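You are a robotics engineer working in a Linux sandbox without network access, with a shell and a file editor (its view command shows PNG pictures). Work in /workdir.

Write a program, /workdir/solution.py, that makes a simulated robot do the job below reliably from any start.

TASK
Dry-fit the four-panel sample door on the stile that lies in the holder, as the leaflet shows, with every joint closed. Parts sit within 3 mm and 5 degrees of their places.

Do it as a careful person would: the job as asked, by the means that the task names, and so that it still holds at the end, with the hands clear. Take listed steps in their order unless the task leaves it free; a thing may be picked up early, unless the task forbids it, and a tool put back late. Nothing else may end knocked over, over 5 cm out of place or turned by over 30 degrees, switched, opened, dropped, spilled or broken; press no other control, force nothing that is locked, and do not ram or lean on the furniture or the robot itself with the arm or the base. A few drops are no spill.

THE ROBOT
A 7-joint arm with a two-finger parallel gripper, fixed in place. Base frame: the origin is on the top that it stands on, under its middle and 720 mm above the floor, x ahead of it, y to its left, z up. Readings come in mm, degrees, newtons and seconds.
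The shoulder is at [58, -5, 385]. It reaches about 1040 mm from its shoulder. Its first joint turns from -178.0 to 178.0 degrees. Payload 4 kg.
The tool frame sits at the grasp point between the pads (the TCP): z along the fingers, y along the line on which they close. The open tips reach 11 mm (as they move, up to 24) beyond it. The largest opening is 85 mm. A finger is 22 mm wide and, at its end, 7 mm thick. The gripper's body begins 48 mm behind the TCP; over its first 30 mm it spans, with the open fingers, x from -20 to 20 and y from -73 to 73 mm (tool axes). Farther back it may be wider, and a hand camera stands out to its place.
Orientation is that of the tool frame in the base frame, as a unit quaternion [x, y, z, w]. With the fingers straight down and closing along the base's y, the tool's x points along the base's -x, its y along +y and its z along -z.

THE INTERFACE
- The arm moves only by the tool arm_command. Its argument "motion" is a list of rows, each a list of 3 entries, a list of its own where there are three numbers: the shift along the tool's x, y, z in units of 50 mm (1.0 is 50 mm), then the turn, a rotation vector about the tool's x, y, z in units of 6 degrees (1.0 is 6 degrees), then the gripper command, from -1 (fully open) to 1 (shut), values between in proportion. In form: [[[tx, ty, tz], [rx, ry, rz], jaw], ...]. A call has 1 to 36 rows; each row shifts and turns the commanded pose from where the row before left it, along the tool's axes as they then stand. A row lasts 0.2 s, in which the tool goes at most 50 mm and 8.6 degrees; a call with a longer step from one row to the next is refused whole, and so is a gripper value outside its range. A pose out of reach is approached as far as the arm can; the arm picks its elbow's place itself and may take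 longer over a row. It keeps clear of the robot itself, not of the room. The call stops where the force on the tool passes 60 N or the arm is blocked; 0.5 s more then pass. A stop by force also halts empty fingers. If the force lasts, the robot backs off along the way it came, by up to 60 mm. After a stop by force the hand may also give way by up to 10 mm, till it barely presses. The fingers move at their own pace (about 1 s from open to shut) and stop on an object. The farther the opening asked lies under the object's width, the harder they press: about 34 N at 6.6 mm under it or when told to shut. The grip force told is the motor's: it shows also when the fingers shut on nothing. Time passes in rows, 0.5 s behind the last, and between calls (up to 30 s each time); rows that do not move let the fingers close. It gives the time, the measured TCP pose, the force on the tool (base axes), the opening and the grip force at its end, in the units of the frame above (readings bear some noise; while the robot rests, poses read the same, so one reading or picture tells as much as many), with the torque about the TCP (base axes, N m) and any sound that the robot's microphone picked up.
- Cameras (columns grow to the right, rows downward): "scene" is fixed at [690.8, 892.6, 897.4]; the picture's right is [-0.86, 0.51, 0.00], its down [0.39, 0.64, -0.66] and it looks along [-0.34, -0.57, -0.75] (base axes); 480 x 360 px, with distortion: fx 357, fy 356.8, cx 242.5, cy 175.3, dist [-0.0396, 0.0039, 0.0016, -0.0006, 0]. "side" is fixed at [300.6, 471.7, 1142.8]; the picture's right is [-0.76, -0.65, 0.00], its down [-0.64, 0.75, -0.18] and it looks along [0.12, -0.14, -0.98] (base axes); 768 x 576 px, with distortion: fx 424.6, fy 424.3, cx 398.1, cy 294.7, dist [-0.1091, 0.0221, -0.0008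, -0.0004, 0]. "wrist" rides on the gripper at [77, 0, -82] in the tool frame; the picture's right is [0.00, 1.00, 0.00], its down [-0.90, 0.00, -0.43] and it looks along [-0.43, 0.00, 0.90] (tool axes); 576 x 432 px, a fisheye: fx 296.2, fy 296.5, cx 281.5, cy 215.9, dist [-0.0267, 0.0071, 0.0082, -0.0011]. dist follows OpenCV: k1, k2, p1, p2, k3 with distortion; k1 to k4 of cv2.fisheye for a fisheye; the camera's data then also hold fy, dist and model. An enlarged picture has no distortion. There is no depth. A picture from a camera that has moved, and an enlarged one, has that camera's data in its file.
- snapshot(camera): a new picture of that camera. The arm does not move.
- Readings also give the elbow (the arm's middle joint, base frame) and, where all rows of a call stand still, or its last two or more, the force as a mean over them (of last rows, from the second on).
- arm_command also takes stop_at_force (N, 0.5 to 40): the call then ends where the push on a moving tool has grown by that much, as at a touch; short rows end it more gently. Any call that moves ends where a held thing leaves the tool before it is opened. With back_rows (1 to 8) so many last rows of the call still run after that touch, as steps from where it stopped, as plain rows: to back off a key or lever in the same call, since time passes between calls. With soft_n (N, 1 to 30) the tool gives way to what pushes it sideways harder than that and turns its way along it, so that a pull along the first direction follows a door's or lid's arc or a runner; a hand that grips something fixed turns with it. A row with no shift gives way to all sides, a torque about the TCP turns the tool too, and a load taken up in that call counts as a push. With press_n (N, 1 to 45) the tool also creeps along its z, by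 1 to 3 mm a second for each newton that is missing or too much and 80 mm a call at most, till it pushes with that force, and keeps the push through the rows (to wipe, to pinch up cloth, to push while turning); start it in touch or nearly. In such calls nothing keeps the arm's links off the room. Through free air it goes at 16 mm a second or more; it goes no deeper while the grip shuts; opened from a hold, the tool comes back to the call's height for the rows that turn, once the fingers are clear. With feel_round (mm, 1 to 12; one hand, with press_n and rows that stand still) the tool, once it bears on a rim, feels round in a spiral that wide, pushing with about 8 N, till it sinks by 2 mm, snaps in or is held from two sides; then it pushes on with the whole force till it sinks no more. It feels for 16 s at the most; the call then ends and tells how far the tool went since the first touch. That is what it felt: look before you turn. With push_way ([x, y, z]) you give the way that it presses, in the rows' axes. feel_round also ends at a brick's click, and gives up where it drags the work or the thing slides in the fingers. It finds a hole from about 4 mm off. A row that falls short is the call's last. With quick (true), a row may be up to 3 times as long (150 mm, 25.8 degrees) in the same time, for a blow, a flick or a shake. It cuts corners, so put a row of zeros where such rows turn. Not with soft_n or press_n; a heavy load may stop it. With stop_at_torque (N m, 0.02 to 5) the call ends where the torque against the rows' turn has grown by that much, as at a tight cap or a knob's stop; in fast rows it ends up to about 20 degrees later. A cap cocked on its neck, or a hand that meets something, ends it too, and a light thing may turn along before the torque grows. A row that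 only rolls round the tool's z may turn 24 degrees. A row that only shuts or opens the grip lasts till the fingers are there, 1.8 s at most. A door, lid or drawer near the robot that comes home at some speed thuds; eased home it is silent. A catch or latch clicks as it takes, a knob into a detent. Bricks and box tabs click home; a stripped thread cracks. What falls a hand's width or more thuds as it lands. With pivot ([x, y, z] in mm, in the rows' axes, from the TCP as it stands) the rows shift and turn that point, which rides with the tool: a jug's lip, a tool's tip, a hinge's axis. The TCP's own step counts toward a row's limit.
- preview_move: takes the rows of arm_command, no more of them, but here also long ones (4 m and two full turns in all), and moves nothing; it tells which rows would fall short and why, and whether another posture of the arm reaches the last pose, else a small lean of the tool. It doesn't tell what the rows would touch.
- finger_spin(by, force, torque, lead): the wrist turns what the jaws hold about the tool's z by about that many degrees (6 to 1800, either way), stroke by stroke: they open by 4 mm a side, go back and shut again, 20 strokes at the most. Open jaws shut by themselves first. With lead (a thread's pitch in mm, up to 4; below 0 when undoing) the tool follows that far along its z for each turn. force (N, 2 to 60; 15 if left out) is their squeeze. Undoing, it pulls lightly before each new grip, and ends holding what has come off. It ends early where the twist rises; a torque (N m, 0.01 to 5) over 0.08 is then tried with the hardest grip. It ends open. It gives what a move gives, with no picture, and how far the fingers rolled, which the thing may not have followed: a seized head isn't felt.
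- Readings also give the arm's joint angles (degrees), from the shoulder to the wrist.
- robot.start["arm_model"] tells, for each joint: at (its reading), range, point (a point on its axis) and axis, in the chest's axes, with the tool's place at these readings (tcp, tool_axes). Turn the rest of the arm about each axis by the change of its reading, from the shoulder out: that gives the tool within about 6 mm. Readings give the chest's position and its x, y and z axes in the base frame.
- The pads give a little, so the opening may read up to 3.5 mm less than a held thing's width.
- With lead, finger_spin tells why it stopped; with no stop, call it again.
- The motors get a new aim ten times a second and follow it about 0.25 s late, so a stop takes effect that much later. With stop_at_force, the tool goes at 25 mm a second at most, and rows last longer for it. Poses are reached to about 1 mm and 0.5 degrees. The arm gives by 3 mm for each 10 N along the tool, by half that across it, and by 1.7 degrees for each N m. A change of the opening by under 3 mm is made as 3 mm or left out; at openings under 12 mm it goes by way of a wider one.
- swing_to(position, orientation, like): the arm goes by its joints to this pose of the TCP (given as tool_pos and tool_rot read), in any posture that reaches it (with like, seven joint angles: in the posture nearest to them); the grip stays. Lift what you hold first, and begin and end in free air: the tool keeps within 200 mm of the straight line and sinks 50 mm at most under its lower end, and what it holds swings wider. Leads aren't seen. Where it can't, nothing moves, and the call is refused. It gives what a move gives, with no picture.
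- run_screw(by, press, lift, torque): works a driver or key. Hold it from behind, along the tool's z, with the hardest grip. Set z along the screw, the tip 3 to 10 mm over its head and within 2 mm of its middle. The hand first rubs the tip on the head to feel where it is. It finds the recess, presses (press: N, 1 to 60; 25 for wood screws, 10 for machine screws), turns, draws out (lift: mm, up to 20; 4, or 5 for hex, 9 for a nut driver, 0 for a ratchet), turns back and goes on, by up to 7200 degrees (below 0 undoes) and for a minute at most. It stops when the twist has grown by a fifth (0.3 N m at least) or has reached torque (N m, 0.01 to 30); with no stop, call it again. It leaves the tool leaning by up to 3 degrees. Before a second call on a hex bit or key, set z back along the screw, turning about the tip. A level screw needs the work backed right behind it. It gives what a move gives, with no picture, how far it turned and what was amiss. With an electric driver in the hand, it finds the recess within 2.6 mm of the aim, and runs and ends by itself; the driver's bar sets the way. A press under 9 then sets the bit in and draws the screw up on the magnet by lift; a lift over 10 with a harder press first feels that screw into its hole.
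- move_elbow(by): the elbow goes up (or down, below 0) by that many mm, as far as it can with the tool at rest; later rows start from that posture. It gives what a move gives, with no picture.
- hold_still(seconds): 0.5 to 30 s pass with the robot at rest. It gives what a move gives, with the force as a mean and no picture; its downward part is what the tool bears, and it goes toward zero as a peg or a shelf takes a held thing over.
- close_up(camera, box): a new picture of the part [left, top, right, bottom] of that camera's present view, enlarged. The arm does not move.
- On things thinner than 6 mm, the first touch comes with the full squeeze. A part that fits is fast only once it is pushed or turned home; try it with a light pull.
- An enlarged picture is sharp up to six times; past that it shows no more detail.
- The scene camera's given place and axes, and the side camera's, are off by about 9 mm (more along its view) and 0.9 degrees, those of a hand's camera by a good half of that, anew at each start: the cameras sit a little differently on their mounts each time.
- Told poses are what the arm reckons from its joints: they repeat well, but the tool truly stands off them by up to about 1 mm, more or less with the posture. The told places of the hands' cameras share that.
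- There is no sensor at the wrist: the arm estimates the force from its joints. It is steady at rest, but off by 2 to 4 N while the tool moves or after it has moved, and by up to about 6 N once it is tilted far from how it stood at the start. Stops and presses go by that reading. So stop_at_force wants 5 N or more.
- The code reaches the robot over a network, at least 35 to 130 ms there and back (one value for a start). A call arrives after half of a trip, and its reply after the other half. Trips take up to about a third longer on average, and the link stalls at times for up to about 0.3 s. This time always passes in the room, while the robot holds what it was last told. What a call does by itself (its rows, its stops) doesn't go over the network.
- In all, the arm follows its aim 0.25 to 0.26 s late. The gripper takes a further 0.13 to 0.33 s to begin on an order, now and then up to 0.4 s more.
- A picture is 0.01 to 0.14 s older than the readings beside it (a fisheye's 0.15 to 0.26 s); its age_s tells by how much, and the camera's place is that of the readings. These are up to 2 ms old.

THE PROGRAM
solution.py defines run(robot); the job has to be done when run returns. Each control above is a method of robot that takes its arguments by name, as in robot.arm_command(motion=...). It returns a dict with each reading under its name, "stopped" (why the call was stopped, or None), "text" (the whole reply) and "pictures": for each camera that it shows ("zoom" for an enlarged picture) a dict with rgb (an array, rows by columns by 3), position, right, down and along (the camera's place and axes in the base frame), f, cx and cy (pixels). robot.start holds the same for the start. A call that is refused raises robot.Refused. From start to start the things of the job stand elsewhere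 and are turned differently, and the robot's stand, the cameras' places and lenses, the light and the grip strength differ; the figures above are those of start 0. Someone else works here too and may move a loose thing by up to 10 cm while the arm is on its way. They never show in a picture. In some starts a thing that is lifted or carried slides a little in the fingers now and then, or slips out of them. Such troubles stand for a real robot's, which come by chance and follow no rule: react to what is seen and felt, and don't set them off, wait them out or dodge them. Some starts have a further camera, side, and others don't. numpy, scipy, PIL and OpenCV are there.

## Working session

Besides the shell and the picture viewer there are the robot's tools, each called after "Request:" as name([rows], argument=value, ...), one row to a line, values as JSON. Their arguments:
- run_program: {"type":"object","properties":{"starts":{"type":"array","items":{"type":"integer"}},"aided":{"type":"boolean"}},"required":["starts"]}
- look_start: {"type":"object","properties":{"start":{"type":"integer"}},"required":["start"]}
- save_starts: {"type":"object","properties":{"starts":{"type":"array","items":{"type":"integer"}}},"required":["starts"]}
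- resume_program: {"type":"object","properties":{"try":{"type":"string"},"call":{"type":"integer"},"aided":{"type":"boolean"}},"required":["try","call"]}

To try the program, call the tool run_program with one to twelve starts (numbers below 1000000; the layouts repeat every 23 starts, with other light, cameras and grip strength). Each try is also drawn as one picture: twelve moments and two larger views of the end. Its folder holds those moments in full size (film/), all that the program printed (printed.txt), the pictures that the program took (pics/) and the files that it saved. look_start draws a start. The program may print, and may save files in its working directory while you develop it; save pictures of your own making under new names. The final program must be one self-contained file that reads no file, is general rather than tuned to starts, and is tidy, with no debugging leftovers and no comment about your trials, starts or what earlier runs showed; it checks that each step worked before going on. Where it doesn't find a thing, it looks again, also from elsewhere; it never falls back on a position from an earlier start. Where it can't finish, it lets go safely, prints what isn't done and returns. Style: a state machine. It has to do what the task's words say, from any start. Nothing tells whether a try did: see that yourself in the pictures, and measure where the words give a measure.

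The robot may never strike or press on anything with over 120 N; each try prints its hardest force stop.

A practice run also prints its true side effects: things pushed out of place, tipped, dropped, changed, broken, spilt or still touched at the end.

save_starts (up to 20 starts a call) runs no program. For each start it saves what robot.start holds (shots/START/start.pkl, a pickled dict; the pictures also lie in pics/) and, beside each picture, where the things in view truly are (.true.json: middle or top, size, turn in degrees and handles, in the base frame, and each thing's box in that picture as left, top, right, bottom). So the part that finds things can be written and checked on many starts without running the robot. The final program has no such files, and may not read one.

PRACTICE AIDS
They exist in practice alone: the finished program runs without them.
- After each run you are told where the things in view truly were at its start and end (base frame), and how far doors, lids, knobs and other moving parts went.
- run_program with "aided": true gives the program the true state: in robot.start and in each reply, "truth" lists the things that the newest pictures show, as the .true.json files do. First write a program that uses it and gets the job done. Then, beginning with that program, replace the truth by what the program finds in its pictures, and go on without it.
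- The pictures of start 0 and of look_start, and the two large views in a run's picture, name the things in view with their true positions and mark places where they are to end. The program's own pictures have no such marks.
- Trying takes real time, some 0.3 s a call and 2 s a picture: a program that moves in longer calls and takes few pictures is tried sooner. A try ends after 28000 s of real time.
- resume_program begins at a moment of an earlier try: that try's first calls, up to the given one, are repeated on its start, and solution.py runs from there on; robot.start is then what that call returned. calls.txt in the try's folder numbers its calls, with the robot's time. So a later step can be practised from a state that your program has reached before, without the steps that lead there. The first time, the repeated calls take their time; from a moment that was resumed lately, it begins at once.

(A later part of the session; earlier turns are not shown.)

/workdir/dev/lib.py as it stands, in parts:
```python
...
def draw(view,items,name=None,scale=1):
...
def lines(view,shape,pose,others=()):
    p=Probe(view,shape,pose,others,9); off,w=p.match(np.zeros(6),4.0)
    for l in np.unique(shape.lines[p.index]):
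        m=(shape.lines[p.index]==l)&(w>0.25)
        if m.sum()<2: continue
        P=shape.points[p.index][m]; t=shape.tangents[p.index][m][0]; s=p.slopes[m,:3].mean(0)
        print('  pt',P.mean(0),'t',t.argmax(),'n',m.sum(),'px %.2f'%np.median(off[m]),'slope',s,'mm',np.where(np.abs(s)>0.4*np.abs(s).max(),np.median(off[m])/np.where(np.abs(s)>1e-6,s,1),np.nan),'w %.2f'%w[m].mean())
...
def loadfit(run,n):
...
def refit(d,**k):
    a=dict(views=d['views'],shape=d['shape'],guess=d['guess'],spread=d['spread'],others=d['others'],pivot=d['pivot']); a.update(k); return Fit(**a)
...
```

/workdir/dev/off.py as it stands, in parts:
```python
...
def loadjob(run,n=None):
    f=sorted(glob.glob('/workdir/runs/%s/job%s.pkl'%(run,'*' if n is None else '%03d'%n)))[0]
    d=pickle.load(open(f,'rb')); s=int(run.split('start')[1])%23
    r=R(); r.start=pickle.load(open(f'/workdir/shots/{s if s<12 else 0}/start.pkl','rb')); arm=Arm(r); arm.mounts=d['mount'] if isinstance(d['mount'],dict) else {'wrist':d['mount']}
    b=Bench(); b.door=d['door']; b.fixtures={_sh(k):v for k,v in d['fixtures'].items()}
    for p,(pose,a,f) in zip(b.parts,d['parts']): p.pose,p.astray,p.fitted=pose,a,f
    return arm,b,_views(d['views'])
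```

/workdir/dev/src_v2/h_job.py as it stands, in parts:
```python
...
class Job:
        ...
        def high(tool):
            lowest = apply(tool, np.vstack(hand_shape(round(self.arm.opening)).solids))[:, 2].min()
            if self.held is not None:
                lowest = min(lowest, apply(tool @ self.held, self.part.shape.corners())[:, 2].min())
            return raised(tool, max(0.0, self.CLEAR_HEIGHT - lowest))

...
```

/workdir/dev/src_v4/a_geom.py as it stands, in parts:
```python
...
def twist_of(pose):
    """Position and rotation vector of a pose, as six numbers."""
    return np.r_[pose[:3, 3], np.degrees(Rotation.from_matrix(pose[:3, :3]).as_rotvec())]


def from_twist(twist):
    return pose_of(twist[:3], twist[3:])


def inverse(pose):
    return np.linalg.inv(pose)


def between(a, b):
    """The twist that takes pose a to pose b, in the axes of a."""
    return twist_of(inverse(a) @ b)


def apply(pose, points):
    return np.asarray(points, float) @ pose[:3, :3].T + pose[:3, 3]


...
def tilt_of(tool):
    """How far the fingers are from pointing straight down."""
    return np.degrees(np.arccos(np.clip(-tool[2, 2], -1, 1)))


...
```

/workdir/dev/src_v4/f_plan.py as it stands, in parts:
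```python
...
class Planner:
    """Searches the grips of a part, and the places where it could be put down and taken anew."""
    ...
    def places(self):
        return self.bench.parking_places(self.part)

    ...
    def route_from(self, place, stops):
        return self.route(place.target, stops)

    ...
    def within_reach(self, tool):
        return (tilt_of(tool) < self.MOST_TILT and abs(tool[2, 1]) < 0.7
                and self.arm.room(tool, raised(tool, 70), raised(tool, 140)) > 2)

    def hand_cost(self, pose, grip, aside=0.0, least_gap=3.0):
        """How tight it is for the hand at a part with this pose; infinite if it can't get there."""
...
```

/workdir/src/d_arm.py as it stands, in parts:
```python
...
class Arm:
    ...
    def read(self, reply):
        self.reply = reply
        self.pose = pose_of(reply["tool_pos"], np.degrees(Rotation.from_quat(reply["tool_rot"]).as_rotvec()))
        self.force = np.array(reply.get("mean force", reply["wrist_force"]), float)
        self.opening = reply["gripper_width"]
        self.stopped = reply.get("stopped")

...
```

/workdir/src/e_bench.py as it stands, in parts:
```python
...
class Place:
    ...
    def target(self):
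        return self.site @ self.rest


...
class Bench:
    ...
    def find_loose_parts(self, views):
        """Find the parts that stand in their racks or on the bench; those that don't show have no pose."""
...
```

Request:
run_program(starts=[1,2,4,5], aided=true)

```text
start 1: the program ran to its end; ended at 987 s after 627 calls; force stops 0; side effects: none; picture: runs/025_start1/film.png
truly, at the start (base frame, mm): door stile middle [369.0, 289.0, 20.0], turned 91.0 degrees; wide door rail middle [181.0, -120.0, 104.0], turned 118.0 degrees; lock rail middle [357.0, -25.0, 104.0], turned 118.0 degrees; narrow door rail middle [269.0, -72.0, 104.0], turned 118.0 degrees; short raised panel middle [363.0, 677.0, 47.0], turned 113.0 degrees; short raised panel middle [253.0, 629.0, 47.0], turned 113.0 degrees; short muntin middle [423.0, 445.0, 15.0], turned 96.0 degrees; long raised panel middle [308.0, 653.0, 47.0], turned 113.0 degrees; long raised panel middle [198.0, 606.0, 47.0], turned 113.0 degrees; long muntin middle [431.0, 228.0, 15.0], turned 89.0 degrees; door stile middle [265.0, 270.0, 32.0], turned 90.0 degrees; leaflet middle [-27.0, 541.0, 133.0], turned 93.0 degrees; panel stand middle [280.0, 641.0, 10.0], turned 113.0 degrees
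truly, at the end (base frame, mm): door stile middle [265.0, 270.0, 212.0], turned 90.0 degrees; wide door rail middle [264.0, 100.0, 122.0], turned 90.0 degrees; lock rail middle [265.0, 255.0, 122.0], turned 90.0 degrees; narrow door rail middle [265.0, 450.0, 122.0], turned 90.0 degrees; short raised panel middle [265.0, 180.0, 79.0], turned -90.0 degrees; short raised panel middle [264.0, 180.0, 164.0], turned -90.0 degrees; short muntin middle [265.0, 180.0, 122.0], turned 90.0 degrees; long raised panel middle [265.0, 354.0, 164.0], turned -90.0 degrees; long raised panel middle [265.0, 355.0, 79.0], turned -90.0 degrees; long muntin middle [265.0, 356.0, 122.0], turned 90.0 degrees; door stile middle [265.0, 270.0, 32.0], turned 90.0 degrees
CARRY: the arm stopped short: INDUCED DROP at row 1
CARRY: the arm stopped short: INDUCED DROP at row 0
CARRY: the arm stopped short: INDUCED DROP at row 1
The door is fitted, with every joint closed.

start 2: the program ran to its end; ended at 1013 s after 572 calls; force stops 0; side effects: none; picture: runs/025_start2/film.png
truly, at the start (base frame, mm): door stile middle [365.0, -146.0, 20.0], turned 47.0 degrees; wide door rail middle [-55.0, -218.0, 104.0], turned 53.0 degrees; lock rail middle [105.0, -338.0, 104.0], turned 53.0 degrees; narrow door rail middle [25.0, -278.0, 104.0], turned 53.0 degrees; short raised panel middle [684.0, 148.0, 47.0], turned 61.0 degrees; short raised panel middle [579.0, 206.0, 47.0], turned 61.0 degrees; short muntin middle [537.0, -76.0, 15.0], turned 43.0 degrees; long raised panel middle [631.0, 177.0, 47.0], turned 61.0 degrees; long raised panel middle [526.0, 235.0, 47.0], turned 61.0 degrees; long muntin middle [341.0, -262.0, 15.0], turned 49.0 degrees; door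 stile middle [308.0, -67.0, 32.0], turned 45.0 degrees
truly, at the end (base frame, mm): door stile middle [308.0, -68.0, 212.0], turned 45.0 degrees; wide door rail middle [188.0, -188.0, 122.0], turned 45.0 degrees; lock rail middle [297.0, -78.0, 122.0], turned 45.0 degrees; narrow door rail middle [435.0, 60.0, 122.0], turned 45.0 degrees; short raised panel middle [244.0, -131.0, 79.0], turned -135.0 degrees; short raised panel middle [244.0, -132.0, 164.0], turned 45.0 degrees; short muntin middle [244.0, -132.0, 122.0], turned -135.0 degrees; long raised panel middle [368.0, -7.0, 164.0], turned 45.0 degrees; long raised panel middle [367.0, -8.0, 79.0], turned 45.0 degrees; long muntin middle [368.0, -8.0, 122.0], turned -135.0 degrees; door stile middle [308.0, -67.0, 32.0], turned 45.0 degrees
CARRY: the arm stopped short: INDUCED DROP at row 2
CARRY: the arm stopped short: INDUCED DROP at row 2
CARRY: the arm stopped short: INDUCED DROP at row 2
The door is fitted, with every joint closed.

start 4: the program ran to its end; ended at 558 s after 280 calls; force stops 0; side effects: none; picture: runs/025_start4/film.png
truly, at the start (base frame, mm): door stile middle [367.0, 257.0, 20.0], turned 88.0 degrees; wide door rail middle [178.0, -50.0, 104.0], turned 68.0 degrees; lock rail middle [364.0, -125.0, 104.0], turned 68.0 degrees; narrow door rail middle [271.0, -88.0, 104.0], turned 68.0 degrees; short raised panel middle [355.0, 624.0, 47.0], turned 82.0 degrees; short raised panel middle [237.0, 641.0, 47.0], turned 82.0 degrees; short muntin middle [448.0, 425.0, 15.0], turned 88.0 degrees; long raised panel middle [296.0, 633.0, 47.0], turned 82.0 degrees; long raised panel middle [177.0, 650.0, 47.0], turned 82.0 degrees; long muntin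 middle [438.0, 151.0, 15.0], turned 87.0 degrees; door stile middle [265.0, 270.0, 32.0], turned 90.0 degrees; leaflet middle [-18.0, 617.0, 133.0], turned 80.0 degrees
truly, at the end (base frame, mm): door stile middle [367.0, 257.0, 20.0], turned 88.0 degrees; wide door rail middle [265.0, 101.0, 122.0], turned 90.0 degrees; lock rail middle [265.0, 256.0, 122.0], turned 90.0 degrees; narrow door rail middle [265.0, 451.0, 122.0], turned 90.0 degrees; short raised panel middle [355.0, 624.0, 47.0], turned 82.0 degrees; short raised panel middle [265.0, 180.0, 79.0], turned -90.0 degrees; short muntin middle [430.0, 367.0, 13.0], turned 99.0 degrees; long raised panel middle [296.0, 633.0, 47.0], turned 82.0 degrees; long raised panel middle [265.0, 355.0, 79.0], turned -90.0 degrees; long muntin middle [438.0, 151.0, 15.0], turned 87.0 degrees; door stile middle [265.0, 270.0, 32.0], turned 90.0 degrees; panel stand middle [266.0, 637.0, 10.0], turned 82.0 degrees
FIND_DOOR: the arm stopped short: stopped in row 3: the arm was blocked (arm near the robot's body); the commanded pose is now the measured one
CARRY: the arm stopped short: INDUCED DROP at row 3
No grip on the short muntin (step 4) is within reach.
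No grip on the short muntin (step 4) is within reach.
No grip on the short muntin (step 4) is within reach.
Not done, still to fit: short muntin (step 4), long muntin (step 4), short panel (step 5), long panel (step 5), top stile (step 6).

start 5: the program ran to its end; ended at 923 s after 532 calls; force stops 0; side effects: none; picture: runs/025_start5/film.png
truly, at the start (base frame, mm): door stile middle [370.0, -136.0, 20.0], turned 44.0 degrees; wide door rail middle [-38.0, -240.0, 104.0], turned 63.0 degrees; lock rail middle [141.0, -330.0, 104.0], turned 63.0 degrees; narrow door rail middle [51.0, -285.0, 104.0], turned 63.0 degrees; short raised panel middle [611.0, 60.0, 47.0], turned 14.0 degrees; short raised panel middle [582.0, 176.0, 47.0], turned 14.0 degrees; short muntin middle [484.0, -108.0, 15.0], turned 38.0 degrees; long raised panel middle [596.0, 118.0, 47.0], turned 14.0 degrees; long raised panel middle [567.0, 235.0, 47.0], turned 14.0 degrees; long muntin middle [357.0, -240.0, 15.0], turned 34.0 degrees; door stile middle [308.0, -67.0, 32.0], turned 45.0 degrees
truly, at the end (base frame, mm): door stile middle [307.0, -68.0, 212.0], turned 45.0 degrees; wide door rail middle [187.0, -188.0, 122.0], turned 45.0 degrees; lock rail middle [297.0, -79.0, 122.0], turned 45.0 degrees; narrow door rail middle [435.0, 59.0, 122.0], turned 45.0 degrees; short raised panel middle [244.0, -131.0, 79.0], turned -135.0 degrees; short raised panel middle [244.0, -132.0, 164.0], turned 45.0 degrees; short muntin middle [244.0, -132.0, 122.0], turned 45.0 degrees; long raised panel middle [367.0, -8.0, 164.0], turned 45.0 degrees; long raised panel middle [368.0, -7.0, 79.0], turned 45.0 degrees; long muntin middle [368.0, -8.0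, 122.0], turned 45.0 degrees; door stile middle [307.0, -68.0, 32.0], turned 45.0 degrees
CARRY: the arm stopped short: INDUCED DROP at row 3
CARRY: the arm stopped short: INDUCED DROP at row 0
CARRY: the arm stopped short: INDUCED DROP at row 0
The door is fitted, with every joint closed.
```

```bash
cd /workdir && cat > dev/sum.sh <<'E'
for d in /workdir/runs/$1*; do echo "#### $d"; grep -n "BLOCKED\|== GIVE\|== PRESS\|== PARK\|== SET_DOWN\|^found\|^INDUCE\|^unw\|spot\|slot \|^fallen" $d/log.txt | sed 's/  */ /g' | cut -c1-${2:-130} | head -${3:-30}; grep -h "^gap" $d/log.txt | tr -d '\n' | sed 's/gap//g; s/  */ /g' | cut -c1-200; echo; grep -v INDUCED $d/printed.txt | cut -c1-110 | uniq -c | head -8; done
E
sh dev/sum.sh 025; head -3 runs/025_start4/log.txt
```

```text
#### /workdir/runs/025_start1
235:BLOCKED at [ -1.38 0.38 147.17 0.2 0.97 0.27] 148.0 [-2.06 -0.27 3.76]
265:unwind [12.4, 44.6, -63.0, 81.6, 20.3, 83.0, 106.7] [ 45.21 30.07 0. 82.98 -14.19 81.61 138.75]
266:unwound [45.9, 30.0, 1.2, 82.9, -14.5, 81.9, 139.3] None [ 0.31 0.33 -0.36 0.11 -0.08 -0.04]
285:INDUCE short muntin (step 4) 1
299:fallen [(0.91, 1520), (0.44, 1077), (0.92, 1521), (0.34, 1174), (0.92, 1519), (0.5, 1140)]
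300:found [ 421.4 445.1 14.2 134.3 -119.9 -0.3] 0.912429434349478 [0.62 0.97 0.91 0.99 0.85 0.93] #91
363:INDUCE long muntin (step 4) 0
376:fallen [(0.81, 1962), (0.56, 1346), (0.82, 1962), (0.57, 1374), (0.82, 1962), (0.52, 1334)]
377:found [ 432.4 231.4 15.3 125.8 -128.4 -0.2] 0.8158043592690695 [0.88 0.8 0.84 0.79 0.85 0.8 ] #112
516:INDUCE top stile (step 6) 1
527:fallen [(0.72, 4151), (0.43, 2312), (1.0, 2657), (0.43, 2872), (0.72, 4151), (0.42, 2345), (1.0, 2657), (0.62, 2227), (0.72, 4
528:found [370. 286.4 19.9 0.2 0. -89.7] 0.995907981427488 [0.99 1. 1. 1. 1. 0.99] #159
588:== PRESS top stile (step 6) 859.6 [48.1, 39.8, 37.5, 69.4, -30.0, 107.6, -12.8]
600:== PRESS top stile (step 6) 880.7 [40.9, 37.4, 22.5, 69.3, -23.6, 104.2, -19.0]
611:== PRESS top stile (step 6) 899.5 [47.0, 38.9, 34.4, 69.8, -28.4, 106.4, -14.0]
 [-0.53 -0.53] [-0.28 -0.54] [-0.78 -0.96] [0.27 0.21] [0.43 0.35] [-0.44 -0.81] [-1.3 -0.82] [0.86 1.06] [-0. 0.95] [2.37 2.39] [3.6 2.87] [3.27 2.82] [3.35 2.92] [2.53 2.06]

      1 The door is fitted, with every joint closed.
#### /workdir/runs/025_start2
3:unwind [-45.4, 21.1, -72.1, 106.1, 27.8, 56.8, -26.7] [ 9.84 7.78 0. 107.53 -0.05 51.68 0.19]
4:unwound [9.3, 7.8, -0.5, 107.5, 0.1, 51.7, 0.3] None [ 0.26 0.16 -0.21 -0.1 0.01 -0.05]
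20:unwind [-30.3, 2.7, 62.9, 103.4, -2.6, 73.5, 4.5] [-89.28 2.65 0. 102.05 -0. 73.29 0.1 ]
21:unwound [-83.4, 2.7, 6.4, 102.1, -0.3, 73.3, 0.5] None [ 0.37 0.31 0.56 -0.1 -0.14 0.17]
71:unwind [-44.1, 53.6, -82.1, 85.9, 33.4, 88.5, 97.9] [ -5.34 27.85 0. 87.36 -12.84 80.63 143.99]
72:unwound [-6.9, 28.2, -2.4, 86.8, -11.6, 80.9, 143.0] None [-0.38 0.09 -1.01 0.33 -0.04 -0.01]
198:unwind [-140.6, 39.9, -106.8, 124.8, 20.7, 64.5, 67.5] [-71.52 -1.36 0. 126.16 -19.66 65.68 126.11]
199:unwound [-78.1, -1.0, -6.2, 125.9, -19.7, 65.9, 126.6] None [-0.19 -0. 0.07 0.07 0.09 -0. ]
259:INDUCE short muntin (step 4) 2
273:fallen [(0.98, 1329), (0.61, 938), (0.98, 1329), (0.43, 1227), (0.98, 1329), (0.61, 1084)]
274:found [529.7 -74.8 14.5 -0.2 0.1 -96. ] 0.9753815182316246 [0.95 0.98 0.99 0.99 0.98 0.95] #78
293:fallen [(0.96, 142), (0.52, 99), (0.9, 149), (0.53, 59), (0.39, 234), (0.67, 195)]
294:found [ 572.3 -4.1 13.6 -132.7 -120.7 -0.3] 0.9907220056063146 [0.93 1. 0.99 1. 1. 1. ] #83
346:unwind [-144.5, 49.4, -100.9, 121.0, 19.6, 68.7, 77.3] [-86.07 7.06 0. 122.45 -23.35 72.63 142.3 ]
347:unwound [-86.1, 7.1, 0.4, 122.5, -23.4, 72.8, 142.7] None [ 0.54 0.1 -0.05 -0.08 0.05 -0.04]
362:INDUCE long muntin (step 4) 2
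375:fallen [(0.99, 1297), (0.6, 969), (0.98, 1296), (0.62, 970), (0.99, 1297), (0.6, 969)]
376:found [ 334.8 -256.3 14.2 82.6 -159.5 -1. ] 0.9861203490218187 [0.97 0.99 0.99 1. 0.98 0.97] #104
520:INDUCE top stile (step 6) 2
523:unwind [17.1, -25.8, 80.3, 103.7, 26.5, 80.2, -31.1] [-89.42 2.66 0. 102.19 -0.01 73.15 0.24]
524:unwound [-85.8, 2.6, 4.0, 102.2, -0.2, 73.2, 0.6] None [-0.35 -0.28 -0.23 0.07 0.03 0.01]
534:fallen [(1.0, 2762), (0.43, 1810), (1.0, 1592), (0.56, 1771), (1.0, 2762), (0.57, 1681), (1.0, 1592), (0.56, 1767), (1.0, 1592
535:found [ 402.6 -180.8 19.4 -70.2 165.7 0.2] 0.9990678801597664 [1. 1. 1. 1. 1. 1.] #151
538:plan 35.1 [ 12. -0. -8. -0. -30. -0.] 1 aside 0 short 0.0 spot [ 183. -408. 212. -101. -42. -101.] tilts 29.91069794500764 60.
603:unwind [-76.2, 32.1, -79.3, 93.7, 16.3, 93.5, 128.7] [-26.13 12.57 0. 95.15 -6.43 91.25 161.84]
604:unwound [-27.3, 12.6, -1.2, 95.2, -6.2, 91.2, 161.9] None [ 0.27 -0.26 0.09 -0.03 -0.01 -0.07]
612:== PRESS top stile (step 6) 991.9 [-10.4, 34.0, 36.0, 78.9, -19.2, 103.3, 2.2]
 [-0.43 -0.64] [-0.13 -0.17] [ 0.13 -0.07] [0.53 0.6 ] [0.21 0.13] [0.34 0.23] [-0.02 -0.07] [0.45 0.76] [0.54 0.27] [1.99 0.21] [1.98 0.23]

      1 The door is fitted, with every joint closed.
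#### /workdir/runs/025_start4
244:INDUCE short muntin (step 4) 3
258:fallen [(0.45, 1498), (0.91, 1359), (0.39, 1469), (0.76, 1352), (0.45, 1498), (0.91, 1359)]
259:found [431.2 368.1 12.5 64.7 76.1 76.2] 0.9055384755596796 [0.9 0.95 0.9 0.96 0.89 0.94] #78
263:unwind [-17.3, -14.3, 64.7, 121.0, -14.4, 73.8, 111.6] [-94.09 -3.36 0. 119.47 -24.36 79.81 127.9 ]
264:unwound [-83.8, -3.7, 10.2, 119.8, -23.9, 79.7, 127.8] None [ 0.08 -0.31 -0.26 -0.04 0.16 -0.2 ]
276:fallen [(0.47, 1506), (0.81, 1362), (0.81, 1363), (0.48, 1507), (0.81, 1361), (0.45, 1502)]
277:found [431.1 368.1 12.7 -64.7 -76.5 75.9] 0.8156468834556507 [0.89 0.85 0.79 0.89 0.8 0.88] #81
292:fallen [(0.48, 1509), (0.82, 1364), (0.44, 1487), (0.82, 1366), (0.45, 1493), (0.82, 1363)]
293:found [430.9 367.8 12. -64.4 -76.3 75.9] 0.8193771152418257 [0.64 0.84 0.87 0.94 0.84 0.76] #84
296:== GIVE_UP short muntin (step 4) 538.4 [32.3, 40.4, -36.3, 77.8, 26.8, 70.8, 63.7]
 [-0.08 -0.39] [-0.93 -0.69] [-1.12 -1.17] [0.03 0.32] [0.28 0.45]

      1 FIND_DOOR: the arm stopped short: stopped in row 3: the arm was blocked (arm near the robot's body); the comma
      3 No grip on the short muntin (step 4) is within reach.
      1 Not done, still to fit: short muntin (step 4), long muntin (step 4), short panel (step 5), long panel (step 5)
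#### /workdir/runs/025_start5
2:unwind [-15.1, -11.4, 56.3, 122.0, -17.0, 75.9, 117.2] [-80.1 -4.57 0. 120.67 -23.95 80.33 129.07]
3:unwound [-72.8, -4.8, 6.6, 120.7, -23.3, 80.1, 128.1] None [ 0.46 0.25 -0.48 0.15 -0.24 -0.03]
4:unwind [-109.0, -53.4, -58.3, 104.8, -38.0, 94.9, -35.5] [ 17.06 2.26 0. 105.86 12.03 75.19 -107.66]
5:unwound [8.1, 2.7, -9.2, 105.5, 12.5, 75.4, -108.0] None [-0.07 0.3 0.44 -0.22 0.09 0.02]
37:fallen [(0.95, 1887), (0.64, 1509), (0.7, 3021), (0.69, 1688), (0.95, 1887), (0.57, 1567), (0.7, 3020), (0.65, 1348), (0.7, 302
38:found [ 370. -136.6 19.5 0.3 0. 43.9] 0.9477370162359815 [1. 0.95 0.99 0.95 0.99 0.94] #15
74:unwind [-44.1, 52.9, -81.0, 86.1, 32.4, 88.0, 99.1] [ -5.28 27.88 0. 87.32 -12.8 80.67 144.13]
75:unwound [-6.7, 28.0, -2.2, 87.0, -11.6, 80.8, 143.2] None [ 0.09 0.15 -0.45 0.3 -0.04 -0.05]
201:unwind [-140.4, 39.6, -106.5, 124.7, 20.3, 64.4, 67.8] [-71.16 -1.3 0. 126.08 -19.69 65.66 125.99]
202:unwound [-81.3, -1.0, -9.5, 125.9, -19.9, 65.7, 126.8] None [ 0.13 0.52 -0.04 -0.04 0.05 -0.17]
283:INDUCE short muntin (step 4) 3
286:unwind [-25.2, 3.7, 68.7, 103.1, -3.7, 73.7, 6.2] [-88.79 2.95 0. 101.68 0. 73.37 -0.01]
287:unwound [-77.7, 2.9, 12.0, 101.7, -0.5, 73.7, 1.1] None [ 0.53 0.34 -0.35 -0.1 -0.3 -0.1 ]
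299:fallen [(0.98, 1453), (0.42, 1201), (0.98, 1452), (0.44, 1090), (0.98, 1452), (0.58, 1092)]
300:found [ 474.3 -100.9 15.2 0.2 0. 55.9] 0.9836220133942469 [0.95 0.99 0.99 1. 0.98 0.97] #94
345:unwind [-144.5, 49.0, -100.9, 121.2, 19.4, 68.3, 78.1] [-85.71 7.06 0. 122.44 -23.4 72.59 142.2 ]
346:unwound [-85.3, 7.1, 1.0, 122.5, -23.5, 72.7, 142.7] None [-0.15 0.08 0.02 -0.1 0.21 0.03]
361:INDUCE long muntin (step 4) 0
373:fallen [(0.99, 1295), (0.37, 1008), (0.99, 1295), (0.57, 957), (0.99, 1295), (0.57, 959)]
374:found [ 357.7 -244.7 14.8 -0.3 1.3 -141.2] 0.9862393284153752 [0.96 0.99 1. 1. 0.99 0.97] #115
512:INDUCE top stile (step 6) 0
515:unwind [21.1, -32.4, 75.2, 103.6, 32.8, 84.5, -39.5] [-88.83 2.77 0. 101.79 -0. 73.44 0.03]
516:unwound [-86.0, 2.8, 3.2, 101.9, 0.0, 73.5, 0.4] None [-0.18 0.24 0.36 -0.18 -0.06 -0.1 ]
526:fallen [(0.7, 2897), (0.59, 1620), (0.95, 1759), (0.73, 1535), (0.67, 2872), (0.59, 1809), (0.95, 1759), (0.47, 1828), (0.67, 
527:found [ 370.7 -137.3 19.9 0. 0.3 -135.5] 0.9481402861401983 [1. 0.96 1. 0.96 1. 0.96] #162
 [-0.93 -0.93] [-0.88 -0.99] [-0.64 -0.63] [0.31 0.19] [0.5 0.32] [0.18 0.15] [ 0.08 -0.04] [0.42 0.75] [0.18 0.42] [0.27 0.97]

      1 The door is fitted, with every joint closed.
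== FIND_DOOR  0.0 [93.7, 25.3, -6.2, 89.2, 2.9, 65.5, 79.6]
== RECOVER  3.5 [88.4, 25.5, -14.1, 88.5, 6.6, 66.6, 76.3]
== FIND_DOOR  8.3 [88.0, 23.7, -14.7, 83.8, 6.1, 73.2, 76.7]
```

```bash
cd /workdir && sed -n 574,588p runs/025_start1/log.txt | cut -c1-170; sed -n 600,612p runs/025_start2/log.txt | cut -c1-170; sed -n 277,296p runs/025_start2/log.txt | cut -c1-190; sed -n 535,540p runs/025_start2/log.txt | cut -c1-190
```

```text
== LOWER top stile (step 6) 842.5 [68.6, 24.3, 11.8, 111.5, 3.4, 53.9, 30.2]
      steer [ 0.   0.  -3.5] [-0.27 -0.16 -4.44  0.29 -0.03  0.03] [-2.  -2.7 12.5]
seated at [ 0.27  0.16  0.94 -0.29  0.03 -0.03] [-2.04 -2.73 12.52] stopped in row 5: the force on the tool changed by as much as was asked; the commanded pose now lies o
== RELEASE top stile (step 6) 844.3 [68.3, 25.5, 11.4, 112.4, 3.3, 51.8, 30.0]
== INSPECT top stile (step 6) 849.0 [68.4, 19.5, 11.0, 107.6, 4.3, 62.5, 29.9]
   fit [-0.  0. -0.  0. -0.  0.] sup [0. 0. 0. 0. 0. 0.] seen [0. 0. 0. 0. 0. 0.] score 0.0 #172
   fit [ 0.8   0.44 -0.21  0.15 -0.02  0.03] sup [0.94 0.91 0.86 0.92 0.94 0.96] seen [ 70. 224.  15.  79.  55. 142.] score 0.91 #173
   fit [-0.49 -0.09 -0.    0.75  0.07  0.04] sup [1.   0.85 0.87 0.88 0.93 0.92] seen [ 26. 264. 171. 145.  46. 108.] score 0.85 #174
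   fit [ -0.03  -0.41 -10.89   0.9    0.06   0.03] sup [1.   0.79 0.82 0.82 0.83 0.81] seen [ 26. 308. 191. 165.  54. 134.] score 0.79 #175
   fit [  0.49  -0.78 -21.79   0.95   0.01   0.  ] sup [1.   0.78 0.81 0.82 0.83 0.8 ] seen [ 26. 308. 189. 166.  54. 134.] score 0.79 #176
   fit [ 0.81 -0.56 -1.59 -0.11  0.   -0.01] sup [0.91 0.89 0.81 0.78 0.88 0.88] seen [322. 365. 112. 114. 167. 213.] score 0.9 #177
   fit [ 0.79  0.44 -0.23  0.13 -0.03  0.03] sup [0.96 0.97 0.99 0.97 0.98 0.97] seen [ 67. 209.  15.  70.  52. 139.] score 0.97 #178
   fit [ 0.51 -0.76  2.38  1.22 -0.    0.01] sup [0.97 0.87 0.86 0.91 0.84 0.86] seen [ 71. 717. 469. 380. 229. 326.] score 0.86 #179
gap [2.37 2.39]
== PRESS top stile (step 6) 859.6 [48.1, 39.8, 37.5, 69.4, -30.0, 107.6, -12.8]
seated at [ 0.33 -0.24  0.42 -0.11  0.15 -0.08] [-1.44 -0.92  9.97] None
== RELEASE top stile (step 6) 964.8 [-1.2, 28.9, -12.4, 118.9, 26.2, 61.7, -164.8]
== INSPECT top stile (step 6) 969.7 [-1.6, 21.5, -12.8, 115.1, 22.8, 71.4, -159.3]
unwind [-76.2, 32.1, -79.3, 93.7, 16.3, 93.5, 128.7] [-26.13  12.57   0.    95.15  -6.43  91.25 161.84]
unwound [-27.3, 12.6, -1.2, 95.2, -6.2, 91.2, 161.9] None [ 0.27 -0.26  0.09 -0.03 -0.01 -0.07]
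   fit [ 0.  0.  0.  0. -0. -0.] sup [0. 0. 0. 0. 0. 0.] seen [0. 0. 0. 0. 0. 0.] score 0.0 #168
   fit [ 0.85 -1.27  0.54 -0.09  0.04  0.15] sup [0.82 0.82 0.78 0.77 0.83 0.84] seen [373. 574. 141. 194. 160. 243.] score 0.81 #169
   fit [ 0.04 -0.05  0.18  0.47  0.24  0.16] sup [1.   0.98 0.98 1.   0.96 0.96] seen [ 61. 565. 544. 140. 162. 184.] score 0.98 #170
   fit [ 0.03 -0.48 -1.2  -0.08  0.02  0.02] sup [0.87 0.88 0.83 0.77 0.87 0.89] seen [323. 375. 117. 116. 167. 205.] score 0.87 #171
   fit [ 0.93 -1.36  0.34 -0.07  0.04  0.15] sup [0.81 0.83 0.85 0.76 0.83 0.84] seen [381. 596. 151. 197. 166. 248.] score 0.83 #172
   fit [ 0.67 -0.65  1.1   0.66  0.24  0.14] sup [0.99 0.94 0.94 0.99 0.96 0.95] seen [ 156. 1440. 1438.  353.  406.  449.] score 0.94 #173
gap [1.99 0.21]
== PRESS top stile (step 6) 991.9 [-10.4, 34.0, 36.0, 78.9, -19.2, 103.3, 2.2]
plan 10.4 [ 18.   0.  17. 178.  -0.  23.] 1 aside 0 short 0 seat [ 243. -131.  121.    0.    0. -135.] tilts 14.89460503820657 14.995313548922192
   fit [-0.42 -1.38  0.62  0.01  0.36  0.11] sup [0.96 0.99 0.95 1.   0.96 0.98] seen [ 28. 148.  24. 133.  15.  50.] score 0.99 #79
== GRASP short muntin (step 4) 445.4 [-42.2, 46.0, -33.3, 93.6, 11.5, 49.4, 93.5]
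   fit [ 0.62 -3.62 -0.39  0.24 -0.01 -0.03] sup [0.05 0.25 0.15 0.27 0.07 0.21] seen [ 28. 149.  17. 129.  14.  53.] score 0.21 #80
== SURVEY short muntin (step 4) 447.4 [-34.1, 54.0, -28.8, 97.9, 14.9, 35.5, 87.6]
survey #81
place [(0.98, array([0.99, 0.98])), (0.25, array([0.08, 0.59])), (0.62, array([0.63, 0.46])), (0.44, array([0.37, 0.56]))]
place [(0.78, array([0.84, 0.78])), (0.78, array([0.77, 0.79])), (0.78, array([0.77, 0.8 ])), (0.78, array([0.82, 0.8 ]))]
slots [[0.11, 0.65, 0.91, 0.72], [0.2, 0.89, 0.42, 0.45]]
place [(0.89, array([0.87, 0.9 ])), (0.44, array([0.16, 0.45])), (0.45, array([0.31, 0.46])), (0.42, array([0.77, 0.41]))]
place [(1.0, array([0.99, 1.  ])), (0.75, array([0.83, 0.75])), (0.83, array([0.59, 0.89]))]
[('short muntin (step 4)', None), ('long muntin (step 4)', [340.4, -260.4, 16.5, 0.0, 0.0, 49.5]), ('short panel (step 5)', [579.9, 205.3, 42.0, 0.6, -0.1, 60.9]), ('long panel (step 5)', [6
== HUNT short muntin (step 4) 471.6 [18.8, 7.9, -12.3, 99.8, 1.9, 60.5, -1.5]
hull [0.97]
hunt short muntin (step 4) [414. 100.  66. -31.  83.  20.] #82
hull [1.3  1.28 1.26]
fallen [(0.96, 142), (0.52, 99), (0.9, 149), (0.53, 59), (0.39, 234), (0.67, 195)]
found [ 572.3   -4.1   13.6 -132.7 -120.7   -0.3] 0.9907220056063146 [0.93 1.   0.99 1.   1.   1.  ] #83
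== CHOOSE short muntin (step 4) 490.6 [2.0, 15.7, -29.7, 104.4, 12.1, 63.0, 69.6]
== APPROACH short muntin (step 4) 490.6 [2.0, 15.7, -29.7, 104.4, 12.1, 63.0, 69.6]
found [ 402.6 -180.8   19.4  -70.2  165.7    0.2] 0.9990678801597664 [1. 1. 1. 1. 1. 1.] #151
== CHOOSE top stile (step 6) 872.0 [-38.8, 20.8, -26.7, 105.0, 14.1, 57.7, 68.3]
== APPROACH top stile (step 6) 872.0 [-38.8, 20.8, -26.7, 105.0, 14.1, 57.7, 68.3]
plan 35.1 [ 12.  -0.  -8.  -0. -30.  -0.] 1 aside 0 short 0.0 spot [ 183. -408.  212. -101.  -42. -101.] tilts 29.91069794500764 60.00000000000001
   fit [ 0.26  1.47 -1.06  0.1  -0.17 -0.06] sup [1. 1. 1. 1. 1. 1.] seen [ 11. 168.  13. 163.  13. 126.] score 1.0 #152
== GRASP top stile (step 6) 881.7 [-29.2, 20.9, -16.7, 98.3, 31.7, 80.6, 48.3]
```

```bash
cd /workdir && cat > dev/t35.py <<'E'
exec(open('/workdir/dev/off.py').read())
d=loadfit('025_start1',177); v=d['views'][0]
lines(v,d['shape'],d['guess'],d['others'])
e=loadfit('025_start1',179)
print(len(e['views']))
for w in e['views']:
    print('view',w.pose[:3,3]); lines(w,e['shape'],e['guess'],e['others'])
im=draw(v,[(d['shape'],d['pose'])]+d['others'][-1:],scale=3)
Image.fromarray(im[300:1000,150:1600]).save('/tmp/a.png')
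E
python3 dev/t35.py | cut -c1-150
```

```text
  pt [-200.  -13.   90.] t 2 n 70 px -0.37 slope [-0.68 -0.62 -0.  ] mm [0.54 0.59  nan] w 0.83
  pt [-140.  -13.   91.] t 2 n 69 px -0.47 slope [-0.72 -0.46 -0.  ] mm [0.65 1.01  nan] w 0.79
  pt [-140.     -3.8    87.89] t 2 n 36 px 3.27 slope [-0.71 -0.44 -0.  ] mm [-4.62 -7.49   nan] w 0.60
  pt [-40. -13.  90.] t 2 n 70 px -0.75 slope [-0.77 -0.14 -0.  ] mm [0.98  nan  nan] w 0.83
  pt [ 10. -13.  90.] t 2 n 70 px -0.63 slope [-0.77  0.03 -0.  ] mm [0.81  nan  nan] w 0.83
  pt [160. -13.  90.] t 2 n 70 px -0.66 slope [-0.72  0.53 -0.  ] mm [ 0.91 -1.25   nan] w 0.78
  pt [160.    -3.8   89.62] t 2 n 32 px 1.94 slope [-0.71  0.5  -0.  ] mm [-2.73  3.92   nan] w 0.74
  pt [200. -13.  90.] t 2 n 70 px -0.72 slope [-0.7   0.63 -0.  ] mm [ 1.04 -1.14   nan] w 0.80
  pt [-212.  -13.   13.] t 2 n 7 px -0.93 slope [-0.59 -0.57 -0.  ] mm [1.57 1.61  nan] w 0.72
  pt [-212.    -8.4   20. ] t 1 n 4 px -0.51 slope [-0.6   0.    0.37] mm [ 0.84   nan -1.37] w 0.85
  pt [ 13.69 -13.    20.  ] t 0 n 137 px -0.61 slope [0.   0.64 0.4 ] mm [  nan -0.96 -1.52] w 0.65
  pt [14.9 -3.8 20. ] t 0 n 97 px -1.19 slope [-0.    0.61  0.4 ] mm [  nan -1.95 -2.96] w 0.77
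  pt [212. -13.  13.] t 2 n 7 px -0.51 slope [-0.61  0.58 -0.  ] mm [ 0.84 -0.87   nan] w 0.70
  pt [212.   -8.4  20. ] t 1 n 4 px -0.76 slope [-0.62 -0.   -0.37] mm [1.24  nan 2.04] w 0.83
  pt [-212.     -1.27   20.  ] t 1 n 2 px -0.31 slope [-0.6   0.    0.36] mm [ 0.53   nan -0.86] w 0.80
  pt [212.    -1.27  20.  ] t 1 n 2 px -0.98 slope [-0.61 -0.   -0.37] mm [1.62  nan 2.66] w 0.74
5
view [528.32 800.1  979.47]
  pt [-212.  -13.   -3.] t 2 n 17 px 0.43 slope [-0.41 -1.21  0.  ] mm [  nan -0.36   nan] w 0.61
  pt [-104.11  -13.    -20.  ] t 0 n 54 px -0.34 slope [-0.    1.25  0.4 ] mm [  nan -0.27   nan] w 0.51
  pt [-97. -13.  20.] t 0 n 109 px -0.68 slope [0.   1.3  0.44] mm [  nan -0.53   nan] w 0.73
  pt [-35.  13.  20.] t 0 n 61 px -0.30 slope [0.   1.31 0.49] mm [  nan -0.23   nan] w 0.91
view [528.32 800.1  979.47]
  pt [124.62 -13.   -20.  ] t 0 n 52 px 1.39 slope [0.   1.41 0.45] mm [ nan 0.98  nan] w 0.47
  pt [155. -13.  20.] t 0 n 57 px -0.74 slope [0.   1.48 0.5 ] mm [ nan -0.5  nan] w 0.83
  pt [212. -13.   0.] t 2 n 20 px 0.47 slope [-0.98 -1.24 -0.  ] mm [-0.48 -0.38   nan] w 0.76
  pt [212.   -8.4 -20. ] t 1 n 4 px 0.68 slope [-1.43  0.    0.58] mm [-0.47   nan  1.18] w 0.55
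  pt [212.   -8.4  20. ] t 1 n 4 px 0.39 slope [-1.48  0.    0.63] mm [-0.26   nan  0.62] w 0.90
  pt [161.  13.  20.] t 0 n 51 px -0.41 slope [0.   1.46 0.54] mm [  nan -0.28   nan] w 0.92
  pt [212.    8.4 -20. ] t 1 n 4 px 0.32 slope [-1.43  0.    0.58] mm [-0.23   nan  0.56] w 0.75
  pt [212.    8.4  20. ] t 1 n 4 px 0.38 slope [-1.47  0.    0.63] mm [-0.26   nan  0.61] w 0.89
  pt [212.  13.   0.] t 2 n 20 px 0.81 slope [-1.04 -1.19 -0.  ] mm [-0.78 -0.68   nan] w 0.73
  pt [212.  -0.  20.] t 1 n 3 px 0.39 slope [-1.48  0.    0.63] mm [-0.26   nan  0.62] w 0.90
  pt [212.  -0. -20.] t 1 n 3 px 0.26 slope [-1.43  0.    0.58] mm [-0.18   nan  0.45] w 0.74
view [496.99 270.56 400.73]
  pt [-212.  -13.    0.] t 2 n 20 px 0.02 slope [-0.78 -0.76  0.  ] mm [-0.02 -0.02   nan] w 0.91
  pt [ 13.69 -13.   -20.  ] t 0 n 137 px 1.31 slope [0.   0.61 0.64] mm [ nan 2.14 2.04] w 0.73
  pt [-212.    -8.4   20. ] t 1 n 4 px 1.56 slope [-0.64  0.    0.8 ] mm [-2.45   nan  1.95] w 0.86
  pt [  0. -13.  20.] t 0 n 212 px 1.10 slope [0.   0.58 0.75] mm [ nan 1.9  1.46] w 0.81
  pt [212. -13.   0.] t 2 n 20 px -0.02 slope [-0.81  0.78 -0.  ] mm [ 0.03 -0.03   nan] w 0.80
  pt [212.   -8.4  20. ] t 1 n 4 px -0.76 slope [-0.65  0.   -0.82] mm [1.16  nan 0.92] w 0.64
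  pt [-212.    10.7   20. ] t 1 n 2 px 1.31 slope [-0.6   0.    0.76] mm [-2.16   nan  1.72] w 0.89
  pt [-23.24  13.    20.  ] t 0 n 178 px 1.29 slope [0.   0.5  0.72] mm [ nan 2.61 1.79] w 0.81
view [528.47 800.15 979.43]
  pt [-212.  -13.    0.] t 2 n 20 px 0.39 slope [-0.41 -1.21  0.  ] mm [  nan -0.33   nan] w 0.63
  pt [-108.06  -13.    -20.  ] t 0 n 51 px 0.75 slope [0.   1.25 0.4 ] mm [nan 0.6 nan] w 0.58
  pt [-212.    -8.4   20. ] t 1 n 4 px 0.20 slope [-0.96  0.    0.95] mm [-0.21   nan  0.21] w 0.86
  pt [-113.  -13.   20.] t 0 n 99 px -0.67 slope [0.   1.28 0.43] mm [  nan -0.52   nan] w 0.83
  pt [-212.     8.4   20. ] t 1 n 4 px 0.13 slope [-0.96  0.    0.95] mm [-0.14   nan  0.14] w 0.88
  pt [-106.   13.   20.] t 0 n 106 px -0.39 slope [0.   1.27 0.47] mm [ nan -0.3  nan] w 0.91
  pt [-212.   -0.   20.] t 1 n 3 px 0.13 slope [-0.96  0.    0.95] mm [-0.14   nan  0.14] w 0.89
view [528.47 800.15 979.43]
  pt [124.62 -13.   -20.  ] t 0 n 52 px 1.34 slope [0.   1.41 0.45] mm [ nan 0.95  nan] w 0.47
  pt [155. -13.  20.] t 0 n 57 px -0.76 slope [0.   1.48 0.5 ] mm [  nan -0.51   nan] w 0.83
  pt [212. -13.   0.] t 2 n 20 px 0.45 slope [-0.98 -1.24  0.  ] mm [-0.46 -0.36   nan] w 0.77
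  pt [212.   -8.4 -20. ] t 1 n 4 px 0.72 slope [-1.43 -0.    0.58] mm [-0.5    nan  1.24] w 0.54
  pt [212.   -8.4  20. ] t 1 n 4 px 0.35 slope [-1.48  0.    0.63] mm [-0.24   nan  0.56] w 0.90
  pt [161.  13.  20.] t 0 n 51 px -0.45 slope [0.   1.46 0.54] mm [  nan -0.31   nan] w 0.92
  pt [212.    8.4 -20. ] t 1 n 4 px 0.31 slope [-1.43  0.    0.58] mm [-0.21   nan  0.53] w 0.72
  pt [212.    8.4  20. ] t 1 n 4 px 0.34 slope [-1.47  0.    0.63] mm [-0.23   nan  0.55] w 0.89
  pt [212.  13.   0.] t 2 n 20 px 0.79 slope [-1.04 -1.19 -0.  ] mm [-0.77 -0.67   nan] w 0.71
  pt [212.  -0.  20.] t 1 n 3 px 0.38 slope [-1.48  0.    0.63] mm [-0.26   nan  0.61] w 0.90
  pt [212.  -0. -20.] t 1 n 3 px 0.31 slope [-1.43  0.    0.58] mm [-0.22   nan  0.53] w 0.74
```

View /tmp/a.png

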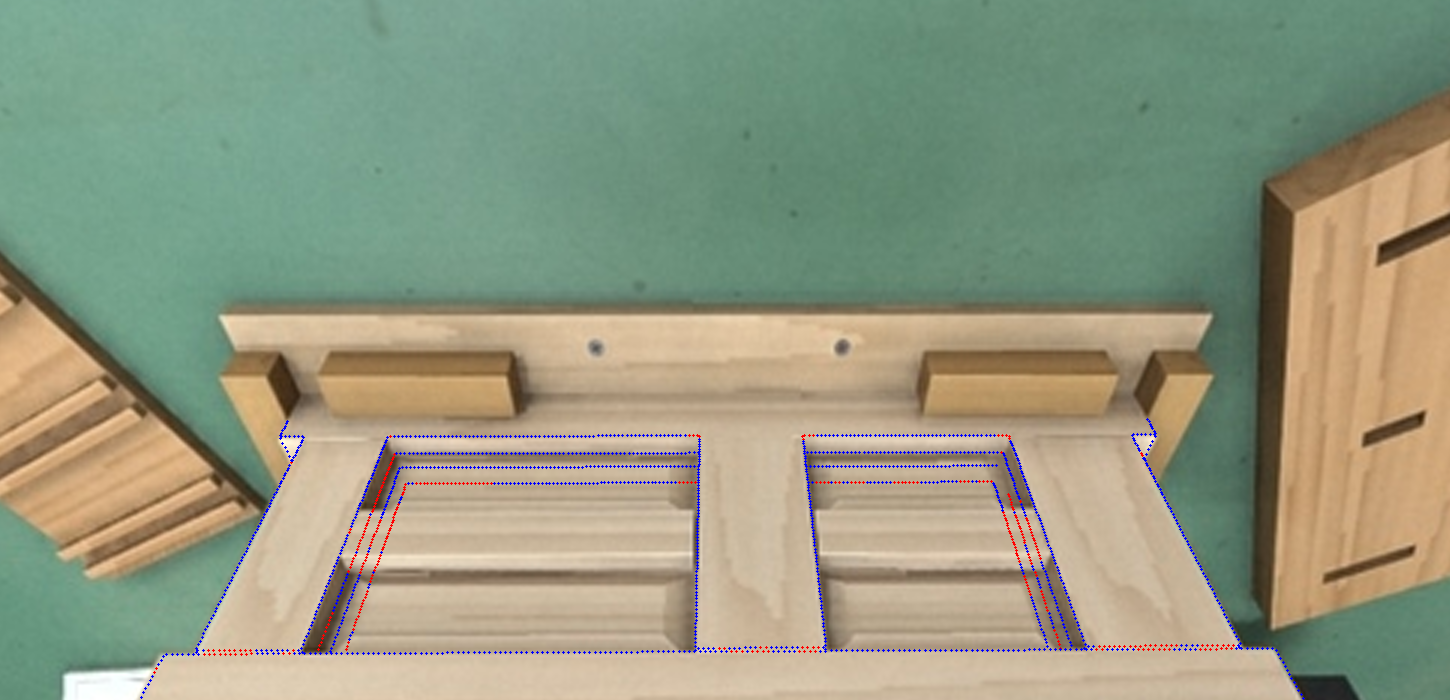

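```bash
cd /workdir && cat > dev/t36.py <<'E'
exec(open('/workdir/dev/off.py').read())
import re
res={}
for d in sorted(glob.glob('/workdir/runs/02[345]_start*')):
    run=os.path.basename(d); L=open(d+'/log.txt').read().split('\n')
    arm,b,V=loadjob(run)
    jobs=sorted(glob.glob(d+'/job*.pkl'))
    seen=set()
    for i,l in enumerate(L):
        if l.startswith('== INSPECT'): name=l[11:].split(')')[0]
        if l.startswith('gap') and name not in seen:
            seen.add(name)
            if not any(k in name for k in sys.argv[1].split(',')): continue
            n=int(L[i-1].split('#')[1]); e=loadfit(run,n)
            part=[p for p in b.parts if p.name.startswith(name)][0]; seat=b.door@part.seat
            out=[]
            anch=[v.pose.copy() for v in e['views']]
            for mode in ('anch','wristraw','half'):
                for v,a in zip(e['views'],anch):
                    wrist=v.rgb.shape[1]==576
                    raw=v.told@arm.mounts['wrist']
                    v.pose=a if (mode=='anch' or not wrist) else raw if mode=='wristraw' else raw@from_twist(between(raw,a)/2)
                f=refit(e,guess=seat)
                ends=apply(inverse(seat)@f.pose,[(s*part.shape.high[0],0,0) for s in(-1,1)])[:,2]
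                out.append(ends); res.setdefault((name[-6:],mode),[]).extend(ends)
            if 'stile' in name: print(run,name,len(anch),*out)
for k,v in res.items(): print(k,'mean %.2f sd %.2f max %.2f min %.2f'%(np.mean(v),np.std(v),np.max(v),np.min(v)))
E
python3 dev/t36.py stile,rail,panel,muntin
```

```text
023_start0 top stile (step 6 3 [1.19 0.54] [-3.07 -3.11] [-1.09 -1.5 ]
023_start2 top stile (step 6 5 [ 0.99 -0.32] [-0.01 -1.24] [ 0.53 -0.82]
024_start11 top stile (step 6 5 [1.81 3.75] [-0.33  0.77] [0.37 1.24]
024_start6 top stile (step 6 5 [0.9  0.84] [-1.3  -3.58] [-0.41 -1.86]
024_start7 top stile (step 6 5 [ 0.59 -1.5 ] [-1.24 -4.44] [-0.28 -3.1 ]
024_start8 top stile (step 6 8 [-3.17 -1.85] [-2.06 -1.22] [-2.3  -1.37]
024_start9 top stile (step 6 2 [0.59 1.55] [-0.61  0.41] [0.01 0.95]
025_start1 top stile (step 6 5 [2.37 2.38] [0.09 0.57] [1.1  1.51]
025_start2 top stile (step 6 5 [1.97 0.19] [ 0.98 -0.43] [ 1.46 -0.14]
025_start5 top stile (step 6 5 [0.26 0.97] [-0.31  0.56] [0.05 0.79]
('step 2', 'anch') mean -0.32 sd 0.49 max 0.81 min -1.17
('step 2', 'wristraw') mean -0.30 sd 0.62 max 0.96 min -1.65
('step 2', 'half') mean -0.31 sd 0.53 max 0.87 min -1.27
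('step 3', 'anch') mean 0.32 sd 0.36 max 1.74 min -0.31
('step 3', 'wristraw') mean 0.45 sd 0.73 max 2.62 min -0.93
('step 3', 'half') mean 0.38 sd 0.43 max 1.50 min -0.46
('step 4', 'anch') mean 0.13 sd 0.54 max 1.40 min -1.32
('step 4', 'wristraw') mean -0.16 sd 1.01 max 1.29 min -3.37
('step 4', 'half') mean -0.03 sd 0.68 max 0.86 min -2.46
('step 5', 'anch') mean 0.46 sd 0.24 max 1.05 min -0.04
('step 5', 'wristraw') mean 0.72 sd 0.53 max 1.61 min -0.51
('step 5', 'half') mean 0.59 sd 0.35 max 1.15 min -0.20
('step 6', 'anch') mean 0.70 sd 1.53 max 3.75 min -3.17
('step 6', 'wristraw') mean -0.98 sd 1.52 max 0.98 min -4.44
('step 6', 'half') mean -0.24 sd 1.28 max 1.51 min -3.10
```

```bash
cd /workdir && grep -n "^survey" runs/025_start4/log.txt; cat > dev/t37.py <<'E'
exec(open('/workdir/dev/off.py').read())
run,n,m,k=sys.argv[1],int(sys.argv[2]),int(sys.argv[3]),int(sys.argv[4])
arm,b,V=loadjob(run,n)
b.find_loose_parts(V)
part=b.parts[k]; part.pose=loadfit(run,m)['pose']; part.astray=True
print(part.name,part.pose)
pl=Planner(arm,b,part)
ok=[(g,t) for g in pl.all_grips for t in part.twins if pl.hand_cost(part.pose@t,g,0,1)<np.inf]
print('grips ok',len(ok),sorted({round(tilt_of(part.pose@t@g.pose)) for g,t in ok}))
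for p in pl.places:
  if p.kind=='slot':
    n1=[g for g,t in ok if pl.within_reach(p.target@g.pose)]
    n2=[g for g in n1 if pl.hand_cost(p.target,g)<np.inf]
    n3=[g for g in pl.all_grips if g.axis==1 and pl.hand_cost(p.target,g,0,1)<np.inf]
    print(p.kind,twist_of(p.site)[[0,1,5]],twist_of(p.rest)[2:],len(n1),len(n2),len(n3),bool(pl.route_from(p,0)),bool(pl.route_from(p,1)))
E
python3 dev/t37.py 025_start4 76 78 5
```

```text
20:survey #13
247:survey #76
265:survey #79
281:survey #82
short muntin (step 4) [[ -0.16   0.     0.99 431.16]
 [  0.99  -0.     0.16 368.08]
 [  0.     1.    -0.    12.54]
 [  0.     0.     0.     1.  ]]
grips ok 104 [0, 15, 30, 45]
slot [235.64 643.57  82.01] [56.  0. 90.  0.] 0 0 0 False False
slot [235.64 643.57  82.01] [  56.    127.28    0.   -127.28] 0 0 0 False False
slot [235.64 643.57  82.01] [ 56.   127.28   0.   127.28] 6 6 36 False False
slot [235.64 643.57  82.01] [ 56.  -0. -90.  -0.] 6 6 36 False False
slot [176.23 651.91  82.01] [56.  0. 90.  0.] 0 0 0 False False
slot [176.23 651.91  82.01] [  56.    127.28    0.   -127.28] 0 0 0 False False
slot [176.23 651.91  82.01] [ 56.   127.28   0.   127.28] 6 6 18 False False
slot [176.23 651.91  82.01] [ 56.  -0. -90.  -0.] 6 6 18 False False
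```

```bash
cd /workdir && cat >> dev/t37.py <<'E'
p=[p for p in pl.places if p.kind=='slot'][2]
print([ (q.kind,round(q.cost,1)) for q in pl.places[::4]][:12], len(pl.places))
for g in pl.all_grips:
  for t in part.twins:
    if g.axis==1 and pl.hand_cost(p.target@t,g,0,1)<np.inf:
        sp=[q for q in pl.places if q.kind=='spot' and pl.within_reach(q.target@g.pose)]
        print(twist_of(g.pose).round(),round(tilt_of(p.target@t@g.pose)),len(sp),sum(bool(pl.route_from(q,0)) for q in sp),sum(pl.hand_cost(q.target,g)<np.inf for q in sp))
E
python3 dev/t37.py 025_start4 76 78 5 | tail -n +14 | awk 'NR<2 || NR%6==0' | cut -c1-200 | head -30
```

```text
[('slot', 0), ('slot', 0), ('spot', np.float64(0.0)), ('spot', np.float64(0.0)), ('spot', np.float64(0.0)), ('spot', np.float64(0.0)), ('spot', np.float64(0.0)), ('spot', np.float64(0.0)), ('spot', np
[  48.    0.  -13.  127.    0. -127.] 0 0 0 0
[  48.    0.   13.  127.    0. -127.] 0 0 0 0
[  36.    0.  -13.  127.    0. -127.] 0 0 0 0
[  36.    0.   13.  127.    0. -127.] 0 0 0 0
[  24.    0.  -13.  127.    0. -127.] 0 0 0 0
[  24.    0.   13.  127.    0. -127.] 0 0 0 0
[  48.    0.   -6.  127.    0. -127.] 0 0 0 0
[  48.    0.    6.  127.    0. -127.] 0 0 0 0
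[  36.    0.   -6.  127.    0. -127.] 0 0 0 0
[  36.    0.    6.  127.    0. -127.] 0 0 0 0
[  24.    0.   -6.  127.    0. -127.] 0 0 0 0
[  24.    0.    6.  127.    0. -127.] 0 0 0 0
```

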